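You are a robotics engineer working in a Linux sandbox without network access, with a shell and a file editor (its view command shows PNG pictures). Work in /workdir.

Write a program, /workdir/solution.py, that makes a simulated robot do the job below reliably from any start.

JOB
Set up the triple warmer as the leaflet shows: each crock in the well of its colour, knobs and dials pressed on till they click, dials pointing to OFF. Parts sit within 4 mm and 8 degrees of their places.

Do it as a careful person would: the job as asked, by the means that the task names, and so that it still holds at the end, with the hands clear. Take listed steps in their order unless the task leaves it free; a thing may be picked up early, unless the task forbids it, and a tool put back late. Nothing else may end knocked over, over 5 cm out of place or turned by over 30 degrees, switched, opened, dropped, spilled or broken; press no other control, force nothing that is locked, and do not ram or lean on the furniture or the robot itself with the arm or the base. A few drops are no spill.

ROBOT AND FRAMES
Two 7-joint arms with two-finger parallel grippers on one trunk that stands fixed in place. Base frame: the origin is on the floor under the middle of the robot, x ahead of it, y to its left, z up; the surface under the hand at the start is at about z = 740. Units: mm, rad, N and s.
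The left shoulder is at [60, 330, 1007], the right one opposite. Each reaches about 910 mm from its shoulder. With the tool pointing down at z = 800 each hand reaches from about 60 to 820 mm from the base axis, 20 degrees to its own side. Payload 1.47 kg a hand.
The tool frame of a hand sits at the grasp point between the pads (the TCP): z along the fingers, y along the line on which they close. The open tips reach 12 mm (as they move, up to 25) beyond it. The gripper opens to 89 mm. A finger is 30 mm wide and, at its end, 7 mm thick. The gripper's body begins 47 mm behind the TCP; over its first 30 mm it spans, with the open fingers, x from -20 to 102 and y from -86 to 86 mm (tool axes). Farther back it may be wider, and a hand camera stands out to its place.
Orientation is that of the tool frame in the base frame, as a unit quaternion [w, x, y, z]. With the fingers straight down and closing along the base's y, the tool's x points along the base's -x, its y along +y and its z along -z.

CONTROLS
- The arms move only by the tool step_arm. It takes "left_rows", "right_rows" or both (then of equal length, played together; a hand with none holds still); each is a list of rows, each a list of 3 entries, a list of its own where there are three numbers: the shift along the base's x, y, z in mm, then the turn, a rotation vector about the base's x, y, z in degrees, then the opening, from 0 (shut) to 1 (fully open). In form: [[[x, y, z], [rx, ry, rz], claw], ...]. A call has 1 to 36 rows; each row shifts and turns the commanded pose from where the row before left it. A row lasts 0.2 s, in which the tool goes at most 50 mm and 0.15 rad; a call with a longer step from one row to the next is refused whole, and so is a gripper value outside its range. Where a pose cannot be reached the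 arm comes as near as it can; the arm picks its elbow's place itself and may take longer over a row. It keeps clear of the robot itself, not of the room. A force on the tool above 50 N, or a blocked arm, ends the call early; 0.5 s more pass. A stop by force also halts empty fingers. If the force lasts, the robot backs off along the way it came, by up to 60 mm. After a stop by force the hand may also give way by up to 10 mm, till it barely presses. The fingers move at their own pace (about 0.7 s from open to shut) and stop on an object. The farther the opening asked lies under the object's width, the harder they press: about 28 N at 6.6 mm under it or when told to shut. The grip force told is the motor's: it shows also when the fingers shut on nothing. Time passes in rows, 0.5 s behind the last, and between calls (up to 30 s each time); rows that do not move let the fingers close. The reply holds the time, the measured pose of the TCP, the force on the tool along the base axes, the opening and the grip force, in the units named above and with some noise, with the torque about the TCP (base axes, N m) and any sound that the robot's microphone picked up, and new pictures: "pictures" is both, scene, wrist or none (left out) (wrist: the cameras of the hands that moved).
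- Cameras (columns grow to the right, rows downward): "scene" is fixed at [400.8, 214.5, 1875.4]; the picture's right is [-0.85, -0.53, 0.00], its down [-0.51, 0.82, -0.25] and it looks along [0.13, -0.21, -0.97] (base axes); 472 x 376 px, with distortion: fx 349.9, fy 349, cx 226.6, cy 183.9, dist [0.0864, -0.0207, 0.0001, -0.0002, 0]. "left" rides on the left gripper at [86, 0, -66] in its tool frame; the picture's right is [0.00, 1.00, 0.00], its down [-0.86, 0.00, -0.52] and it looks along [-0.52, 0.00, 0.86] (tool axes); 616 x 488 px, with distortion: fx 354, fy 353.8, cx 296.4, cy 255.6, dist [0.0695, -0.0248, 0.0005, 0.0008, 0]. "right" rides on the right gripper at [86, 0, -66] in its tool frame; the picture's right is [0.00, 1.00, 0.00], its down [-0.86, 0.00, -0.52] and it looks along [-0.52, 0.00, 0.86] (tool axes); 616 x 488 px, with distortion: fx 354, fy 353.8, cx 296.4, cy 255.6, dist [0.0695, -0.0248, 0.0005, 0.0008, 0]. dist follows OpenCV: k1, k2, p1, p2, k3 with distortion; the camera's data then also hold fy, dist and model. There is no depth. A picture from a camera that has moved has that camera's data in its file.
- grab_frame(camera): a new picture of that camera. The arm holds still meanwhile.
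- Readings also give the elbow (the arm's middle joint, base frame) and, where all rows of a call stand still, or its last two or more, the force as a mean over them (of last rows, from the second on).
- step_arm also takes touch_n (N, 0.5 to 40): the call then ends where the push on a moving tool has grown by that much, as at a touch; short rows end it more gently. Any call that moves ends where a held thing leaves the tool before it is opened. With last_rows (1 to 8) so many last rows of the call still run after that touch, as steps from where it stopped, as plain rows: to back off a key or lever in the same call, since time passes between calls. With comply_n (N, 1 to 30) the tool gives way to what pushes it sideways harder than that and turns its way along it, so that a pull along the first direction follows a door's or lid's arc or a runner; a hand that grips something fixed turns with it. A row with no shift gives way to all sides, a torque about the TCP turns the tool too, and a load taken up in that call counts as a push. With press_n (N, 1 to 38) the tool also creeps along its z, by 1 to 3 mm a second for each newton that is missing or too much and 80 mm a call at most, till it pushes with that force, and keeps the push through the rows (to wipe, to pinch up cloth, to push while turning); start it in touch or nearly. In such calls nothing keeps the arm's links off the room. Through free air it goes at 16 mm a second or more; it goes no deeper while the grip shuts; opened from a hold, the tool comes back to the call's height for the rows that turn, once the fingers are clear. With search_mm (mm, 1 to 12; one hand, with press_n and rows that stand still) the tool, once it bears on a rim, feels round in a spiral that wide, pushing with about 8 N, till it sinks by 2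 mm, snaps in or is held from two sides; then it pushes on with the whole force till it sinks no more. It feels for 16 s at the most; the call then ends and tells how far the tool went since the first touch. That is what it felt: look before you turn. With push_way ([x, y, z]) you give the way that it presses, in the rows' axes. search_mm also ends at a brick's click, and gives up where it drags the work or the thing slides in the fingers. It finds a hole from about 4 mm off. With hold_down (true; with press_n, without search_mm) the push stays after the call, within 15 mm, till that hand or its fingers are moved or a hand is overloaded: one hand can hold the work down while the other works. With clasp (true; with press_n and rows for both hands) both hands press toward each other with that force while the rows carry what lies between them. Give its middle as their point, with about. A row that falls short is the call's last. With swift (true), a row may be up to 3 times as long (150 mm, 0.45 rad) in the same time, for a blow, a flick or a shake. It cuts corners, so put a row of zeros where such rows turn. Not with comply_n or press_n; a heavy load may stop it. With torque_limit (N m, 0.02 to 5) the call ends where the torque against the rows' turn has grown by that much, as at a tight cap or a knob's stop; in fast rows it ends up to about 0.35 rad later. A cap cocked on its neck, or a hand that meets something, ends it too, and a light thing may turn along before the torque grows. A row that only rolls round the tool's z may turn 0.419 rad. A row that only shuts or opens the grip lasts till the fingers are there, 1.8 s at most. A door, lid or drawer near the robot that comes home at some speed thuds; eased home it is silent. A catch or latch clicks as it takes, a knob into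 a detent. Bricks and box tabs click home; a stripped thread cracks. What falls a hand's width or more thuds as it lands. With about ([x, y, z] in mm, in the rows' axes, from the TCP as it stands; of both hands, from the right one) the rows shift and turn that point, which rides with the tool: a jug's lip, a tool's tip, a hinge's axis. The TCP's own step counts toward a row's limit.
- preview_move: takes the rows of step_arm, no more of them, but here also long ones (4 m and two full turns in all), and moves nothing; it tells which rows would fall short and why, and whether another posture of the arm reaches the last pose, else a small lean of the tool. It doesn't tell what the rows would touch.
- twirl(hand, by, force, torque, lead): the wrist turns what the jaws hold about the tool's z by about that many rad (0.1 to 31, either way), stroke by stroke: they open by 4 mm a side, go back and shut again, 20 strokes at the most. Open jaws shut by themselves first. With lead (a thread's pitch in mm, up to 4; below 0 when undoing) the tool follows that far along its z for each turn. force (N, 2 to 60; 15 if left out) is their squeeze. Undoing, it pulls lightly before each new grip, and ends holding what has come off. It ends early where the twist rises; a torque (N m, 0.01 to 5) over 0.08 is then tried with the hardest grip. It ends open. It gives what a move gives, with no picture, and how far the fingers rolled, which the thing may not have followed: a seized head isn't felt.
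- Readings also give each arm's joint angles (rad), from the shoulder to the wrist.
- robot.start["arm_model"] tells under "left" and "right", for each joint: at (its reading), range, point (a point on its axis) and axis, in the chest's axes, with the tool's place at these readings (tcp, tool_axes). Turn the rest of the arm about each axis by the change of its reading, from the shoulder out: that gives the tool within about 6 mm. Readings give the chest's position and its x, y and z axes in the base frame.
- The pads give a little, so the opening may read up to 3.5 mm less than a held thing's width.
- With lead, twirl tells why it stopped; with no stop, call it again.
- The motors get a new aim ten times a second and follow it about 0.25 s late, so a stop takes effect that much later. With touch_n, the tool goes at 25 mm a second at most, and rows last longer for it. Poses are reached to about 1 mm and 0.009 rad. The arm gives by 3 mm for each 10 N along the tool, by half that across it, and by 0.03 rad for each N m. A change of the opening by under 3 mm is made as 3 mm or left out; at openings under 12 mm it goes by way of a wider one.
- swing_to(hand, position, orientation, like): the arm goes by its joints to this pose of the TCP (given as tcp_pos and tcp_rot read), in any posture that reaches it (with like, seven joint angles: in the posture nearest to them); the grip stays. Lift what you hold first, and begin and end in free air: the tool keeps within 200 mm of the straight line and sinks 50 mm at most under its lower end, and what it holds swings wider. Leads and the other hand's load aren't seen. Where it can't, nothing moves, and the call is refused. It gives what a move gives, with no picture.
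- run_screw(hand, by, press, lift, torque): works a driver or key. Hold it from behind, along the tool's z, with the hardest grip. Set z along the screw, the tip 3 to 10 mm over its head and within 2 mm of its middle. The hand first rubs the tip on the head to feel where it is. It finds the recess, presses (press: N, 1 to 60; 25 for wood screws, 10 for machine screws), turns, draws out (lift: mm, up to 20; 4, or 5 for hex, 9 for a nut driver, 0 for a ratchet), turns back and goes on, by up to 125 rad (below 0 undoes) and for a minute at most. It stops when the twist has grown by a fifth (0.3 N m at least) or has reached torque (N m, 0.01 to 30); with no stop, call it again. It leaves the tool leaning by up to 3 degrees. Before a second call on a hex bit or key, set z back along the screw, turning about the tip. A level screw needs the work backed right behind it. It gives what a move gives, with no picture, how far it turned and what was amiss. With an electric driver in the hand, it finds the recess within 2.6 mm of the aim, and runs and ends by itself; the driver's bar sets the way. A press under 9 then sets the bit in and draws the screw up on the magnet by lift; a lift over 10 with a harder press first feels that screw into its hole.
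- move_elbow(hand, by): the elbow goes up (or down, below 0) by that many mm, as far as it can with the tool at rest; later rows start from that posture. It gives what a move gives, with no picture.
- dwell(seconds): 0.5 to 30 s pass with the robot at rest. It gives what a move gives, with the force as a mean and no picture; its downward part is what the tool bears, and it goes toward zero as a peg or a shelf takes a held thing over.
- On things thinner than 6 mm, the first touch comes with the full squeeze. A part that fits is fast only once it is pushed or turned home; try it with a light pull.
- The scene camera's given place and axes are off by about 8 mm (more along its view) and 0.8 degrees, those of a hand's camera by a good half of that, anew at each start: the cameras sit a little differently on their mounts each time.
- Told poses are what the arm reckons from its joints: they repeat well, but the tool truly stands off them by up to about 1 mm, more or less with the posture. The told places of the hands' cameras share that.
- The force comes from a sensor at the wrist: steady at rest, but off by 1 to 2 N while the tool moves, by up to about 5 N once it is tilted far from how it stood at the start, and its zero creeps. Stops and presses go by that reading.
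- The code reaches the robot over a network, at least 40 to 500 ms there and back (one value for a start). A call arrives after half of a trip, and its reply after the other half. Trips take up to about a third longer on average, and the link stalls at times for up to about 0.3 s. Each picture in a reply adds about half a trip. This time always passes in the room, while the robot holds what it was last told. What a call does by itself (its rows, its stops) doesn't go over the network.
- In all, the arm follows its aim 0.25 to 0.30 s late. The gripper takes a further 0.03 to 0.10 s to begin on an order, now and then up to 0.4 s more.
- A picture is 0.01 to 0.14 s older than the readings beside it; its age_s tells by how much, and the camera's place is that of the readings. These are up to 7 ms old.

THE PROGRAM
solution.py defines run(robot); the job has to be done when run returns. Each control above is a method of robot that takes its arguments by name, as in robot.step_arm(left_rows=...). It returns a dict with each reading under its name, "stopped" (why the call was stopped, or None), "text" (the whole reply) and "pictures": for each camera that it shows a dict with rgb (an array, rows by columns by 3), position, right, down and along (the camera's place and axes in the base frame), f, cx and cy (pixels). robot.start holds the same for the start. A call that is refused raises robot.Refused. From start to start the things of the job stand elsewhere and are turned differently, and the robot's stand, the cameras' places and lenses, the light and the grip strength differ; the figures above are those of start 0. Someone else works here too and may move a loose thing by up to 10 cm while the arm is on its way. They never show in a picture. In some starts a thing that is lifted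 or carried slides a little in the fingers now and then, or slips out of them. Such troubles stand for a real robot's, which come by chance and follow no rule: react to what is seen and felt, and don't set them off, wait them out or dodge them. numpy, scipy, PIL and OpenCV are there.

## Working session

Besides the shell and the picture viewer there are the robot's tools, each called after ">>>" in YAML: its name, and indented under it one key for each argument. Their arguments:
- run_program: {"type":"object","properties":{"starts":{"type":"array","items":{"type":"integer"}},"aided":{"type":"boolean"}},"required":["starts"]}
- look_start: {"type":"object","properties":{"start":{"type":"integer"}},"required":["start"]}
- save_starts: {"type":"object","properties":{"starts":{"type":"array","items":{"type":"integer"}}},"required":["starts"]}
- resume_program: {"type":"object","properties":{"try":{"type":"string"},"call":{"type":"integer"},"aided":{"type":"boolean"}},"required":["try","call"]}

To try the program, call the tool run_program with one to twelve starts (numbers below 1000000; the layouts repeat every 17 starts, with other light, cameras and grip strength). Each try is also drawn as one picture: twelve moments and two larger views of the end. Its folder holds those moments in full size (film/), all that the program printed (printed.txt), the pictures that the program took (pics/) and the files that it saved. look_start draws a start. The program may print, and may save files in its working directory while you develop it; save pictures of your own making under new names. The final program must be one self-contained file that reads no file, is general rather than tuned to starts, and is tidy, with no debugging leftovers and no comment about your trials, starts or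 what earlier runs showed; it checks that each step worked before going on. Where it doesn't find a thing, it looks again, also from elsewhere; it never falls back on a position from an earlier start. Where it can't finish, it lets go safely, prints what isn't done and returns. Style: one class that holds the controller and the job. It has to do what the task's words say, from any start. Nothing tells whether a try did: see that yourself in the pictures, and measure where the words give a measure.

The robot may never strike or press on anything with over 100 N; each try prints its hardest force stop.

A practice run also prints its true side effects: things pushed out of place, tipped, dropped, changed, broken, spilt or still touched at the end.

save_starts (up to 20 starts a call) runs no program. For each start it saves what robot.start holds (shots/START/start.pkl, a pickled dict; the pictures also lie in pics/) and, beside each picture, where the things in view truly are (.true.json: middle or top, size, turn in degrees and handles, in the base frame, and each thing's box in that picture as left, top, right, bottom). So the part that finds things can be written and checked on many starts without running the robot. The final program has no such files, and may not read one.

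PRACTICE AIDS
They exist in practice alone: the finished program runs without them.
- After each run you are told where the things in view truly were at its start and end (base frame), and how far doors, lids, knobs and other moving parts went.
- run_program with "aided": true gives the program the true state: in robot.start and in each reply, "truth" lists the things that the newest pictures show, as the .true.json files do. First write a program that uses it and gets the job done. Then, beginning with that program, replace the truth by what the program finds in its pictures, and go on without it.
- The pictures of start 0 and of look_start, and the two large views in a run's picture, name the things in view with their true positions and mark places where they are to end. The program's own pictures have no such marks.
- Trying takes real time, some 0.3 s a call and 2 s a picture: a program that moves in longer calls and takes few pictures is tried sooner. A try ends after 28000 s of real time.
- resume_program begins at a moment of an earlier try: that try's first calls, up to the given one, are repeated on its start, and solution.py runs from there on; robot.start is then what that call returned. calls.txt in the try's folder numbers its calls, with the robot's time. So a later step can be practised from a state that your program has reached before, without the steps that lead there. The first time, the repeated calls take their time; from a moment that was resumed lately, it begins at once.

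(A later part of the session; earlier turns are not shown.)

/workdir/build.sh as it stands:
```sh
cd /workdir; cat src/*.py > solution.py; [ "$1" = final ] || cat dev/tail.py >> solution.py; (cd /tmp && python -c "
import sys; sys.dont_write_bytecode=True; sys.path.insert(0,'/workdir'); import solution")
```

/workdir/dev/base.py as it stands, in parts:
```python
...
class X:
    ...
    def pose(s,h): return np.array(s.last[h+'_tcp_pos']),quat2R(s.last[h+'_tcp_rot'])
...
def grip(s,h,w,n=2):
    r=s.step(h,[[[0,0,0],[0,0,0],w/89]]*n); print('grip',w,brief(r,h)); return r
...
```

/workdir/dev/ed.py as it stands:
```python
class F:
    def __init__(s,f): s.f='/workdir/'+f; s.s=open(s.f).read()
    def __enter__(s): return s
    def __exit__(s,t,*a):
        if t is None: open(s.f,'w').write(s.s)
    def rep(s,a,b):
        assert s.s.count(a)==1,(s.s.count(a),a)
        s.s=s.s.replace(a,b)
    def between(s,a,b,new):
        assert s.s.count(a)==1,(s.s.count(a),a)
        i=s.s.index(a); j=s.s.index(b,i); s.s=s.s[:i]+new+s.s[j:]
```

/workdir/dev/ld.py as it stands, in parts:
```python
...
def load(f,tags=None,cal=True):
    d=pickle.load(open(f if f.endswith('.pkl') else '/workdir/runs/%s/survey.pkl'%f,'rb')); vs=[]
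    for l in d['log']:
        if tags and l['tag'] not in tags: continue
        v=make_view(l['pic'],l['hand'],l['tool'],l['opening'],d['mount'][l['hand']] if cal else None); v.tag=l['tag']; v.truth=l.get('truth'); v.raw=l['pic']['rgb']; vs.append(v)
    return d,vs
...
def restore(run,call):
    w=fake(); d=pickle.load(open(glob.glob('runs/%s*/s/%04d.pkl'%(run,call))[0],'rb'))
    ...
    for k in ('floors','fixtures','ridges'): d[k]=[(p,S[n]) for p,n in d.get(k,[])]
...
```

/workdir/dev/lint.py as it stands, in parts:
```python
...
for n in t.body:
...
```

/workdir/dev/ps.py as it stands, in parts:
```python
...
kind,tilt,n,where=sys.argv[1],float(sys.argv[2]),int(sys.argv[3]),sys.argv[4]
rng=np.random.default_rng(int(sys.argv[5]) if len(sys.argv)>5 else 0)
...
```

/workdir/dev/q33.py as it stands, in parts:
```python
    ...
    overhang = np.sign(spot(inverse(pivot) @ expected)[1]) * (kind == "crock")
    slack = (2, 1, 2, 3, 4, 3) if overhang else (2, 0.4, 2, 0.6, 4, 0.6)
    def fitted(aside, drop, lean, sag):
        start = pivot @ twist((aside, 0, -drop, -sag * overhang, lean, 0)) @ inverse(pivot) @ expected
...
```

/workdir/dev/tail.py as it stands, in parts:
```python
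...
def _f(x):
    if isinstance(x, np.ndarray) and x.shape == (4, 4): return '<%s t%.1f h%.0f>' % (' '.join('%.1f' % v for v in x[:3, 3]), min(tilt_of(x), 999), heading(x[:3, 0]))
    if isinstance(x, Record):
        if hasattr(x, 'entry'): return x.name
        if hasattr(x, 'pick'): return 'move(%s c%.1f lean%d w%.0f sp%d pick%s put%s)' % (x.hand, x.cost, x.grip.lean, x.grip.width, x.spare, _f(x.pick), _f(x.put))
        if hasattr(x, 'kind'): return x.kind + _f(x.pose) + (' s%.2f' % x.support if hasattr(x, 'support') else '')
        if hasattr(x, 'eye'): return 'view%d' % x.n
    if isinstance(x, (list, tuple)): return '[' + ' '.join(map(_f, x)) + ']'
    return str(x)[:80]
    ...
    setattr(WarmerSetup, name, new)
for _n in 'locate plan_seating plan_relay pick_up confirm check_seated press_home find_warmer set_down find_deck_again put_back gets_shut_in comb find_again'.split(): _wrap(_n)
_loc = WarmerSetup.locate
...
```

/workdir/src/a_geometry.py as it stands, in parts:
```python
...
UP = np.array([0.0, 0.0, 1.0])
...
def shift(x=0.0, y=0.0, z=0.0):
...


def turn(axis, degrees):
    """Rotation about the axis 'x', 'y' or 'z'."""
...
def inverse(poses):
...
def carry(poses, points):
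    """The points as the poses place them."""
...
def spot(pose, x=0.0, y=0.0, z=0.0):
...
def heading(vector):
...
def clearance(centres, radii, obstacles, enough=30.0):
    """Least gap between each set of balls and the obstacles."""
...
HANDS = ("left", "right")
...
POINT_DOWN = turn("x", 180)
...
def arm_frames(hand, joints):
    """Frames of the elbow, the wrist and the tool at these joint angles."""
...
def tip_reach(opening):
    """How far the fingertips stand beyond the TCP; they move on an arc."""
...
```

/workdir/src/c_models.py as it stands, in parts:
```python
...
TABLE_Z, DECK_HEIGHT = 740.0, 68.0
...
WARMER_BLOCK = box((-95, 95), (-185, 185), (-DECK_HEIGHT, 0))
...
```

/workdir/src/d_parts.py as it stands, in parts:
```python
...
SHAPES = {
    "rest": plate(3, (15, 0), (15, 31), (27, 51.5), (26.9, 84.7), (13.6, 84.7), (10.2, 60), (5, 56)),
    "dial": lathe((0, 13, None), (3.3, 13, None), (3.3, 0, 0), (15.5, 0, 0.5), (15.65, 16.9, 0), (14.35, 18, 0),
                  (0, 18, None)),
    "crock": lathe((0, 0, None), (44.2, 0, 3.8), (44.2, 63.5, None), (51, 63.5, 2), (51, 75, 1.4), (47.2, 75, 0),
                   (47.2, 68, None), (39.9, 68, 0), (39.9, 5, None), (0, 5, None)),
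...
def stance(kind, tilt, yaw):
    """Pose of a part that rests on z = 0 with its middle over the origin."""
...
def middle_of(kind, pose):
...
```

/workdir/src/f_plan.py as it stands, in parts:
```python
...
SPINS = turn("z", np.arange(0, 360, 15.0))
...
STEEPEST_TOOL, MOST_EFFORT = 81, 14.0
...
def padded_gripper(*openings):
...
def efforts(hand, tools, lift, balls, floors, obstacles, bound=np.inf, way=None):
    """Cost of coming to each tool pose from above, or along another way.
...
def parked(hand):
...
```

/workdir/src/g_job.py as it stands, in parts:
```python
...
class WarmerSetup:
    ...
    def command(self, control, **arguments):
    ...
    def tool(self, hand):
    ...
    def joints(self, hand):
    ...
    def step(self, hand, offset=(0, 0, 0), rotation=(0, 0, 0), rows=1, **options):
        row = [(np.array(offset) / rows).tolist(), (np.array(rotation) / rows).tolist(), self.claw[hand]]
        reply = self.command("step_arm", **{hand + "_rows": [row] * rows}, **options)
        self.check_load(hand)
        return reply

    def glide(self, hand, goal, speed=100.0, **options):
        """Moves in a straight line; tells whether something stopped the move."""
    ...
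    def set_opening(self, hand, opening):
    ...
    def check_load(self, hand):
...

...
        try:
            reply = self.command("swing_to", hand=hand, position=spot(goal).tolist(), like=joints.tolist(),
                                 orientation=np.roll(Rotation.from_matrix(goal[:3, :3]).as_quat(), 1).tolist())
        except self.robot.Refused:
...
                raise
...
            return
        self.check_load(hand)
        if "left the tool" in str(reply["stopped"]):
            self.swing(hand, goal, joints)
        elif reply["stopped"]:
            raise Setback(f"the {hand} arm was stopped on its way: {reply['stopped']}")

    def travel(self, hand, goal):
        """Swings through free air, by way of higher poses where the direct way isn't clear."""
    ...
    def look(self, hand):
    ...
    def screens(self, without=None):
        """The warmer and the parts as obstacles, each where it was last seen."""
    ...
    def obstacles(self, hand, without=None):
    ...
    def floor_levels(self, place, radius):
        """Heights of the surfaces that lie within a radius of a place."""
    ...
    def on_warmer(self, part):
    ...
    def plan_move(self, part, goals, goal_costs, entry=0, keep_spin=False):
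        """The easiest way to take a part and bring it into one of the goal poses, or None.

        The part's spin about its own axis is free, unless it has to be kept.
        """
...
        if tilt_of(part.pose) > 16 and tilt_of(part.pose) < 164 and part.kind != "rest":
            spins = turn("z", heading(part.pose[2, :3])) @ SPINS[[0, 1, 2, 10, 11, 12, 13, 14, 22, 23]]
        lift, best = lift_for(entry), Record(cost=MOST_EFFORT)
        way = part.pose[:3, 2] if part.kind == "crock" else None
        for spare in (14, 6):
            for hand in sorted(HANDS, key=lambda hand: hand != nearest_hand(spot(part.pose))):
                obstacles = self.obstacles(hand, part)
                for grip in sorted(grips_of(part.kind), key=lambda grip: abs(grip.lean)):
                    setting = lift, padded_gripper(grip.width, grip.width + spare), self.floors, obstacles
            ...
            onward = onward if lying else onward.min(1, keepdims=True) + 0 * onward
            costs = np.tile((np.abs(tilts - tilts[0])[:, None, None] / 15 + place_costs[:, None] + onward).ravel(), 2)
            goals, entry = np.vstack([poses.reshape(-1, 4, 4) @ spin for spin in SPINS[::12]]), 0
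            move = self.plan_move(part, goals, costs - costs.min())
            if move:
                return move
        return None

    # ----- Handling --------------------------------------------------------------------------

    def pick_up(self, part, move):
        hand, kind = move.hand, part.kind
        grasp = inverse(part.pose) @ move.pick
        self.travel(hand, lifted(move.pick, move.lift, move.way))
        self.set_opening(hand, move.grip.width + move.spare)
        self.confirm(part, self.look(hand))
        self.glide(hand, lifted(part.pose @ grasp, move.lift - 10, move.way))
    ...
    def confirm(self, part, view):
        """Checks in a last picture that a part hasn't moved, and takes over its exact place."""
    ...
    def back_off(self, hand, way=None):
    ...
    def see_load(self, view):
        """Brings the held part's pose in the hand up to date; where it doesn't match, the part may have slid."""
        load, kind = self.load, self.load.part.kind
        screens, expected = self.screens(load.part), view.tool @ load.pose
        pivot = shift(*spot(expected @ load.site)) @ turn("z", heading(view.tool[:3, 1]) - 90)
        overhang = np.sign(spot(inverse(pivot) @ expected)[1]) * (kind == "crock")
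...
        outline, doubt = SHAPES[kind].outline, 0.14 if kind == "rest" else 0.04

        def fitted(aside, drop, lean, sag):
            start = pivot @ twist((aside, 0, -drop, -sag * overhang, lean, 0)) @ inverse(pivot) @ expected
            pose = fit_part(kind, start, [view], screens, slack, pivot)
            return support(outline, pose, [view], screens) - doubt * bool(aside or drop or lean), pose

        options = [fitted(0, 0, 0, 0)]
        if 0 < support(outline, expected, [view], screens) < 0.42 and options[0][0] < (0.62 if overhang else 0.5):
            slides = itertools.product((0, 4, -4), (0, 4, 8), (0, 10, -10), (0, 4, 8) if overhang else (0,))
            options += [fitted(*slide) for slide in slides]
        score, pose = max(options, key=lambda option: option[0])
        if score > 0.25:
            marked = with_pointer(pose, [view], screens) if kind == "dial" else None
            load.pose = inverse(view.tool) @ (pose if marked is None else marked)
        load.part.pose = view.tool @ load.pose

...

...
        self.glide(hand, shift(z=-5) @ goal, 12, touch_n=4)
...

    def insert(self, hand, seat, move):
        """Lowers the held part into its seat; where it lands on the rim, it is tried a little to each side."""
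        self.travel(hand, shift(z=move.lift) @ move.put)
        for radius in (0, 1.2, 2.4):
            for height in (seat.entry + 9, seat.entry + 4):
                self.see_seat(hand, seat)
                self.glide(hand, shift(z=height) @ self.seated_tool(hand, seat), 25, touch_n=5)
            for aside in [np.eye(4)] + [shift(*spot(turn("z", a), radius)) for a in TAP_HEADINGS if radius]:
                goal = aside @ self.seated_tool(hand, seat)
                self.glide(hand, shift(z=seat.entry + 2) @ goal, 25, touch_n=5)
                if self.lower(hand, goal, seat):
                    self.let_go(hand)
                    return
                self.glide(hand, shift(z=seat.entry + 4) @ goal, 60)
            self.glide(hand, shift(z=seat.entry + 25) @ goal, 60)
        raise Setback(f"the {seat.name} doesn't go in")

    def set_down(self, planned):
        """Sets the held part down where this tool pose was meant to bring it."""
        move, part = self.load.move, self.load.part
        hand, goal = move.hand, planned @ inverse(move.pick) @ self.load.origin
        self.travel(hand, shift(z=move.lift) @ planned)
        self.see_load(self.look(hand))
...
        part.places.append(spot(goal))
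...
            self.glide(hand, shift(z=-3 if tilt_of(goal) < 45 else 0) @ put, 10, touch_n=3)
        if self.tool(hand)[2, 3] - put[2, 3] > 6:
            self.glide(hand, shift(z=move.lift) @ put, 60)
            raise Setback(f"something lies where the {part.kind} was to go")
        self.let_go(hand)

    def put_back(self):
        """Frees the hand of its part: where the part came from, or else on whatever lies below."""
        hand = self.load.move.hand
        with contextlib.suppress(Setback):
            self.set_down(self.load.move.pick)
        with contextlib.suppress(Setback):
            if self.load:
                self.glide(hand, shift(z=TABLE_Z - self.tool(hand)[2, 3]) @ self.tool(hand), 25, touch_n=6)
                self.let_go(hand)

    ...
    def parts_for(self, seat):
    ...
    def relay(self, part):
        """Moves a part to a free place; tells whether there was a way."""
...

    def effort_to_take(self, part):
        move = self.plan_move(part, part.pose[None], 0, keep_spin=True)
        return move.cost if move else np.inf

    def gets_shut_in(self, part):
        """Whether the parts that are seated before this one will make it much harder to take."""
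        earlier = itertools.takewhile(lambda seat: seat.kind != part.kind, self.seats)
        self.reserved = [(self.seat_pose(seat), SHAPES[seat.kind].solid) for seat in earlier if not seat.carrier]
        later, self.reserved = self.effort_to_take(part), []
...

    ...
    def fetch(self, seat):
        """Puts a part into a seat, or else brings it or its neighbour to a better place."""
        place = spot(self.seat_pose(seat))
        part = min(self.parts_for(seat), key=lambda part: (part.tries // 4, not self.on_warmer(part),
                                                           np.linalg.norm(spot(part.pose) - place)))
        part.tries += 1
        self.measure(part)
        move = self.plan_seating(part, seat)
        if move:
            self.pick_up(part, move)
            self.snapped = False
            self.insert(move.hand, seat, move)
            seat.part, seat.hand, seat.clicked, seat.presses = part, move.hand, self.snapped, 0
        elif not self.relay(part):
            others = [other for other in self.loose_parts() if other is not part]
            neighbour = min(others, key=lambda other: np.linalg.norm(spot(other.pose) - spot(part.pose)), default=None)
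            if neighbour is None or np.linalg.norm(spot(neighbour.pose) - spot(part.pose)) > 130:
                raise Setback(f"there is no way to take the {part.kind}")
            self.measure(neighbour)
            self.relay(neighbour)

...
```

```bash
cd /workdir && cat > /tmp/e1.py <<'EOF'
exec(open('/workdir/dev/ed.py').read())
with F('src/g_job.py') as f:
    f.between('    def swing(self, hand, goal, joints):','        self.check_load(hand)\n        if "left the tool" in str(reply','''    def swing(self, hand, goal, joints, splits=3):
        """Swings to a pose with these joint angles; a swing that is refused is made in halves."""
        try:
            reply = self.command("swing_to", hand=hand, position=spot(goal).tolist(), like=joints.tolist(),
                                 orientation=np.roll(Rotation.from_matrix(goal[:3, :3]).as_quat(), 1).tolist())
        except self.robot.Refused:
            if not splits:
                raise
            middle = (self.joints(hand) + joints) / 2
            self.swing(hand, arm_frames(hand, middle)[2], middle, splits - 1)
            self.swing(hand, goal, joints, splits - 1)
            return
''')
    f.rep("        put = goal @ inverse(self.load.pose)\n","""        spin = heading((inverse(goal) @ planned @ self.load.pose)[:3, 0])
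        put = goal @ turn("z", spin) @ inverse(self.load.pose)
""")
    f.rep("shift(z=TABLE_Z - self.tool(hand)[2, 3]) @ self.tool(hand), 25, touch_n=3)","shift(z=TABLE_Z - self.tool(hand)[2, 3]) @ self.tool(hand), 25, touch_n=6)")
    f.rep("        if not self.glide(hand, shift(z=12) @ put, 25, touch_n=3):","        if not self.glide(hand, shift(z=12) @ put, 25, touch_n=5):")
    f.rep("return later > 3 and later > self.effort_to_take(part) + 2","return later > 2 and later > self.effort_to_take(part) + 0.8")
    f.rep('spins = SPINS[::12] if part.kind == "rest" else SPINS\n','spins = SPINS[::12] if part.kind == "rest" else SPINS @ turn("z", np.random.uniform(0, 15))\n')
    f.rep('''        slack = (2, 1, 2, 3, 4, 3) if overhang else (2, 0.4, 2, 0.6, 4, 0.6)
''','''        slack = {"crock": (2, 1, 2, 3, 4, 3), "rest": (1.2, 0.4, 1, 0.6, 1.2, 0.6)}.get(kind, (2, 0.4, 2, 0.6, 4, 0.6))
''')
    f.between('    def lower(self, hand, goal, entry):','\n    def insert','''    def lower(self, hand, goal, seat):
        """Lowers the held part until it touches, a dial feeling round for its shaft; tells whether it got in."""
        deep_enough = goal[2, 3] + np.clip(0.4 * seat.entry, 3.5, 8)
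        self.glide(hand, shift(z=-5) @ goal, 12, touch_n=4)
        if seat.kind == "dial" and self.tool(hand)[2, 3] > deep_enough:
            self.step(hand, rows=3, press_n=6, search_mm=4, push_way=[0, 0, -1])
        return self.tool(hand)[2, 3] < deep_enough
''')
    f.rep("self.lower(hand, goal, seat.entry)","self.lower(hand, goal, seat)")
EOF
python /tmp/e1.py; python dev/lint.py; sh build.sh; cat dev/ps.py; cat > dev/q37.py <<'EOF'
exec(open('dev/ld.py').read())
run='023_start59'; w=restore(run,212)
for c in (212,299):
    w=restore(run,c)
    p=min([p for p in w.parts if p.kind=='dial'],key=lambda p:np.linalg.norm(spot(p.pose)[:2]-[500,190]))
    print(spot(inverse(w.deck))*0+spot(inverse(w.deck),*middle_of('dial',p.pose)),p.pose[:3,2],spot(inverse(w.deck)@w.board))
    print('normal',w.effort_to_take(p))
    old=posture
    posture=lambda h,t:(np.tile(old(h,parked(h))[0],t.shape[:-2]+(1,)),np.zeros(t.shape[:-2]))
    m=w.plan_move(p,p.pose[None],0,keep_spin=True); print('no arm limits',m and (m.cost,m.grip.lean,m.grip.width,m.pick[:3,2],m.spare,old(m.hand,m.pick)))
    posture=old
EOF
OMP_NUM_THREADS=1 timeout 300 python dev/q37.py
```

```text
unused local deck_outline {'eye'}
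unused def __init__
# planning simulator: python dev/ps.py kind tilt n where(table|deck) [seed]
exec(open('dev/ld.py').read())
import os
kind,tilt,n,where=sys.argv[1],float(sys.argv[2]),int(sys.argv[3]),sys.argv[4]
rng=np.random.default_rng(int(sys.argv[5]) if len(sys.argv)>5 else 0)
def states(kind):
    out=[]
    for f in sorted(glob.glob('runs/019*/s/0*.pkl')+glob.glob('runs/02[1-9]*/s/0*.pkl')):
        d=pickle.load(open(f,'rb')); s=next((s for s in d['seats'] if not s.done),None)
        if s and s.kind==kind and s.part is None and all(p.lost_at is None for p in d['parts']) and len(d['parts'])==16: out.append((f.split('/')[1],int(f[-8:-4])))
    return out
S=states(kind); res=[]
def fd(p): return '(%d %d %d t%d)'%(*spot(p),tilt_of(p))
while len(res)<n:
    run,call=S[rng.integers(len(S))]; w=restore(run,call)
    if w.board is not None: w.ridges=[(w.board @ shift(x, y), RIDGE_SOLID) for x in (-6.5, 6.5) for y in HOLDERS]
    for p in w.parts: p.tries=0; p.places=[]
    seat=next(s for s in w.seats if not s.done); part=w.parts_for(seat)[0]
    for _ in range(200):
        f=rng.random(); c=(1-f)*spot(part.pose)+f*spot(w.seat_pose(seat))+rng.normal(0,60,3)
        lv_=w.floor_levels(c,SHAPES[kind].radius*.5); z=lv_.max()
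        if (z>800)!=(where=='deck') or len(lv_)>1: continue
        pose=shift(c[0],c[1],z)@turn('z',rng.random()*360)@stance(kind,tilt,0); h=carry(pose,SHAPES[kind].hull)
        if clearance(h,np.zeros(len(h)),w.screens(part)+w.floors+w.fixtures)>-.6: break
    else: continue
    part.pose=pose; loc=spot(inverse(w.deck),*middle_of(kind,pose)); txt='%s deck(%d %d) ax%d '%(run[4:],loc[0],loc[1],heading(pose[:3,2])); ok=0; t=time.time()
    for k in range(1,7):
        m=w.plan_seating(part,seat)
        if m: txt+='SEAT %s c%.1f w%d tl%d>%d'%(m.hand[0],m.cost,m.grip.width,180-tilt_of(m.pick),180-tilt_of(m.put)); ok=k; break
        m=w.plan_relay(part)
        if not m: txt+='STUCK'; break
        part.pose=m.put@inverse(m.pick)@part.pose; part.places.append(spot(part.pose))
        txt+='[%s c%.1f w%d tl%d>%d]%s '%(m.hand[0],m.cost,m.grip.width,180-tilt_of(m.pick),180-tilt_of(m.put),fd(part.pose))
        t0=tilt_of(part.pose)
        if kind!='rest':
            t1=0 if t0<30 else RESTING_TILTS[kind][-2] if kind in('knob','cup','dial') else t0
            part.pose=shift(*middle_of(kind,part.pose)[:2],w.floor_levels(spot(part.pose),1).max())@stance(kind,t1,heading(part.pose[:3,2]) if t1 else 0)
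    res.append(ok)
    if not ok or ok>2+(tilt>150) or os.environ.get('V'): print(txt,'%.0fs'%(time.time()-t))
print(kind,tilt,where,'moves',np.bincount(res))
[-112.74  105.78  -51.96] [-0.64  0.77 -0.  ] [-187.31    8.59  -58.07]
normal inf
no arm limits None
[-112.4   104.59  -51.3 ] [ 0.65 -0.76 -0.03] [-187.22    7.81  -57.52]
normal inf
no arm limits None
```

```bash
cd /workdir && cat > /tmp/e1.py <<'EOF'
exec(open('/workdir/dev/ed.py').read())
with F('src/g_job.py') as f:
    f.rep('''    # ----- Handling ---''','''    def plan_shove(self, part):
        """A push with the closed fingers that brings a part on the table out into the open, or None."""
        hull, middle = carry(part.pose, SHAPES[part.kind].hull), middle_of(part.kind, part.pose)
        floor, things = self.floor_levels(middle, 5).max(), self.screens(part) + self.fixtures
        frames, lengths = self.deck @ SPINS, np.arange(0, 221, 10.0)
        offsets = lengths[:, None] * frames[:, None, :3, 0]
        gaps = clearance(hull + offsets[..., None, :] + 3 * UP, np.zeros(len(hull)), things + self.floors)
        x, y, _ = np.moveaxis(carry(inverse(self.deck), middle + offsets), -1, 0)
        free = np.minimum.accumulate((gaps > min(gaps[0, 0], 0) - 1) & (x > -220) & (np.abs(y) < 560), 1)
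        room = clearance((middle + offsets)[..., None, :], np.zeros(1), things, 50 + SHAPES[part.kind].radius)
        gains = np.where(free, room - room[0, 0] - lengths / 12, 0)
        leans, asides = np.array(list(itertools.product(range(-40, 41, 10), (0, -8, 8)))).T
        rises = np.minimum(0.4 * np.ptp(hull[:, 2]), 8) + 15 * np.abs(np.sin(np.radians(leans)))
        tips = (shift(0, asides, floor + rises - middle[2]) @ turn("z", [[90], [-90]]) @ turn("y", leans)
                @ POINT_DOWN @ shift(z=-tip_reach(0))).reshape(-1, 4, 4)
        for index, hand in itertools.product(np.argsort(-gains.max(1)), HANDS):
            way, length = frames[index, :3, 0], lengths[gains[index].argmax()]
            behind = np.max((middle - hull) @ way) + 18
            starts = shift(*middle - behind * way) @ turn("z", heading(way)) @ tips
            along = shift(*(np.linspace(0, length + 10, 8)[:, None] * way).T)[:, None] @ starts
            setting = 50, padded_gripper(0), self.floors
            if gains[index].max() > 3:
                costs = (efforts(hand, starts, *setting, self.obstacles(hand))
                         + efforts(hand, along, *setting, self.obstacles(hand, part)).max(0))
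                if costs.min() < MOST_EFFORT:
                    return Record(hand=hand, start=starts[costs.argmin()], end=along[-1, costs.argmin()],
                                  goal=middle + length * way)
        return None

    # ----- Handling ---''')
    f.rep('''    def effort_to_take(self, part):''','''    def shove(self, part):
        """Pushes a part out of a tight place; tells whether there was a way."""
        push = None if self.on_warmer(part) else self.plan_shove(part)
        if push:
            self.travel(push.hand, shift(z=50) @ push.start)
            self.set_opening(push.hand, 0)
            self.confirm(part, self.look(push.hand))
            if not self.glide(push.hand, push.start, 25, touch_n=4):
                self.glide(push.hand, push.end, 25, touch_n=6)
                part.lost_at = push.goal + spot(self.tool(push.hand)) - spot(push.end)
            self.back_off(push.hand)
        return bool(push)

    def effort_to_take(self, part):''')
    f.rep("        elif not self.relay(part):\n","        elif not self.relay(part) and not self.shove(part):\n")
with F('dev/ps.py') as f:
    f.rep("        if not m: txt+='STUCK'; break\n","""        if not m:
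            s=None if w.on_warmer(part) else w.plan_shove(part)
            if not s: txt+='STUCK'; break
            o=s.goal-middle_of(kind,part.pose); part.pose=shift(*o)@part.pose; txt+='{shove %d %d}'%tuple(o[:2]); continue
""")
    f.rep("+rng.normal(0,60,3)\n","+rng.normal(0,60,3)\n        if os.environ.get('NEAR') and not 0<WARMER_BLOCK(spot(inverse(w.deck),*c)*[1,1,0]-[0,0,30])<SHAPES[kind].radius+20: continue\n")
    f.rep("range(200)","range(2000)")
with F('dev/tail.py') as f:
    f.rep("comb find_again'","comb find_again plan_shove shove'")
    f.rep("        if hasattr(x, 'entry')","        if hasattr(x, 'goal'): return 'push(%s %s %s)' % (x.hand, _f(x.start), _f(x.end))\n        if hasattr(x, 'entry')")
EOF
python /tmp/e1.py; python dev/lint.py; sh build.sh; export OMP_NUM_THREADS=1 NEAR=1 V=1; (timeout 550 python dev/ps.py dial 90 10 table > /tmp/p1.txt 2>&1 &) ; timeout 550 python dev/ps.py knob 82 10 table 1 > /tmp/p2.txt 2>&1; sleep 20; cut -c1-190 /tmp/p1.txt /tmp/p2.txt
```

```text
unused local deck_outline {'eye'}
unused def __init__
start62 deck(117 154) ax-31 STUCK 11s
start61 deck(-124 -144) ax-112 [r c4.3 w18 tl0>0](480 -483 757 t90) [r c4.0 w31 tl19>58](544 -497 743 t11) SEAT r c0.9 w31 tl0>0 13s
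start62 deck(108 216) ax140 [l c9.4 w31 tl17>68](449 -236 753 t11) SEAT r c1.6 w31 tl9>10 5s
start53 deck(-114 -47) ax10 [r c2.4 w31 tl0>0](423 -602 757 t90) [r c3.9 w31 tl19>58](470 -559 743 t11) SEAT r c1.0 w31 tl0>0 13s
start66 deck(-122 166) ax71 STUCK 9s
start62 deck(123 76) ax-58 STUCK 12s
start62 deck(117 146) ax-159 [l c3.3 w31 tl0>0](523 328 767 t90) [l c4.0 w31 tl19>58](512 381 753 t11) SEAT l c1.0 w31 tl0>0 17s
start62 deck(112 118) ax-138 STUCK 12s
start45 deck(-112 200) ax-63 [l c1.9 w31 tl0>0](520 320 767 t90) [l c4.0 w31 tl19>58](510 378 753 t11) SEAT l c1.0 w31 tl0>0 18s
start56 deck(-120 132) ax132 {shove 0 109}[l c2.1 w31 tl0>0](469 421 767 t90) [l c4.2 w31 tl40>37](467 -187 753 t11) SEAT l c1.0 w31 tl0>0 30s
dial 90.0 table moves [4 0 1 4 1]
start49 deck(118 112) ax92 STUCK 13s
start51 deck(49 204) ax129 {shove -199 6}[r c2.7 w30 tl32>37](493 163 752 t12) SEAT r c0.2 w30 tl9>10 19s
start65 deck(-3 -205) ax18 STUCK 12s
start56 deck(-9 -204) ax146 STUCK 10s
start54 deck(117 33) ax-139 STUCK 13s
start37 deck(-124 -186) ax142 [r c3.6 w30 tl23>14](493 -456 765 t85) [r c2.2 w30 tl41>39](486 191 749 t0) SEAT r c0.1 w30 tl9>9 17s
start49 deck(114 -195) ax-117 {shove 26 14}[r c3.2 w30 tl52>30](517 -332 749 t0) SEAT r c0.2 w30 tl9>10 16s
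start31 deck(126 -184) ax88 [r c4.4 w27 tl12>11](489 -370 765 t85) [r c2.4 w30 tl41>28](499 -235 752 t11) SEAT r c0.2 w30 tl9>9 16s
start31 deck(75 -212) ax114 [r c1.5 w20 tl1>5](500 -363 765 t85) [r c2.4 w30 tl41>28](499 -235 752 t11) SEAT r c0.2 w30 tl9>9 17s
start34 deck(115 -18) ax113 STUCK 13s
knob 82.0 table moves [5 0 0 5]
```

```bash
cd /workdir && cat > dev/q40.py <<'EOF'
# why no shove: run, kind, tilt, deck x, y, axis
exec(open('dev/ld.py').read())
import inspect
def case(run,kind,tilt,x,y,ax):
    for f in sorted(glob.glob('runs/02[1-3]_%s/s/0*.pkl'%run)):
        d=pickle.load(open(f,'rb')); s=next((s for s in d['seats'] if not s.done),None)
        if s and s.kind==kind and s.part is None and all(p.lost_at is None for p in d['parts']): break
    w=restore(f.split('/')[1],int(f[-8:-4])); seat=next(s for s in w.seats if not s.done); part=w.parts_for(seat)[0]
    c=spot(w.deck,x,y); part.pose=shift(c[0],c[1],740)@stance(kind,tilt,ax)
    def tr(fr,ev,arg):
        if fr.f_code.co_name!='plan_shove': return
        def loc(fr,ev,arg):
            if ev=='return': L.update(fr.f_locals)
            return loc
        return loc
    L={}; sys.settrace(tr); r=w.plan_shove(part); sys.settrace(None)
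    print(run,kind,x,y,r and r.goal,'gaps0',L['gaps'][0,0],'gains',L['gains'].max(1).round(),'free',L['free'].sum(1),sep=' ')
case('start66','dial',90,-122,166,71); case('start65','knob',82,-3,-205,18); case('start56','knob',82,-9,-204,146); case('start62','dial',90,117,154,-31); case('start54','knob',82,117,33,-139)
EOF
OMP_NUM_THREADS=1 timeout 300 python dev/q40.py
```

```text
start66 dial -122 166 None gaps0 -1.1550828448968389 gains [ 0.  0.  0.  0.  0.  0.  0.  7. 13. 26. 21. 30.  9.  0.  0.  0.  0.  0.  0.  0.  0.  0.  0.  0.] free [ 2  2  2  2  5  4  4  4  4  5  6 11  2  1  1  1  1  1  1  1  1  1  1  2]
start65 knob -3 -205 None gaps0 0.9841686168032879 gains [ 0.  0.  0.  0.  0.  0.  0.  0.  0.  0.  0.  0. 26.  4.  0.  0.  0.  0.  0.  0.  0.  0.  0.  0.] free [ 2  2  1  1  1  1  1  1  1  1  1  2 22  3  1  1  1  1  1  1  1  1  1  1]
start56 knob -9 -204 [ 746.55 -111.69  754.24] gaps0 -0.8033712029187257 gains [18.  0.  0.  0.  0.  0.  0.  0.  0.  0.  0.  0.  0.  2.  4.  0.  0.  0.  0.  0.  0.  0.  4.  2.] free [19  1  1  1  1  1  1  1  1  1  1  1 14  2  2  1  1  1  1  1  1  1  2  2]
start62 dial 117 154 None gaps0 -3.25 gains [0. 0. 0. 0. 0. 0. 0. 0. 9. 6. 7. 8. 9. 9. 0. 0. 0. 0. 0. 0. 0. 0. 0. 0.] free [1 1 1 1 1 1 1 1 3 2 2 2 2 2 1 1 1 1 1 1 1 1 1 1]
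start54 knob 117 33 None gaps0 1.9543594127954407 gains [28. 26. 23. 25. 21. 15.  0.  0.  0.  0.  0.  0.  0.  0.  0.  0.  0.  0.  0. 29. 33. 31. 30. 26.] free [ 8  8  8  9 11 23 19  2  1  1  1  1  1  1  1  1  1  2 23 23 23 14 10  9]
```

```bash
cd /workdir && sh build.sh && python dev/lint.py; wc -l src/*.py solution.py; ls; ls runs 2>/dev/null | tail -30
```

```text
unused local deck_outline {'eye'}
unused def __init__
   248 src/a_geometry.py
   228 src/b_vision.py
    73 src/c_models.py
   301 src/d_parts.py
   118 src/e_scene.py
   149 src/f_plan.py
   942 src/g_job.py
  2151 solution.py
  4210 total
build.sh
dev
log.txt
pics
runs
s
shots
solution.py
src
start0
v
021_start37
021_start39
021_start40
021_start44
021_start45
021_start48
022_start45
022_start49
022_start50
022_start51
022_start52
022_start54
022_start55
022_start56
022_start58
022_start60
023_start53
023_start57
023_start59
023_start61
023_start62
023_start63
023_start64
023_start65
023_start66
023_start67
023_start71
023_start73
024_start59
025_start66
```

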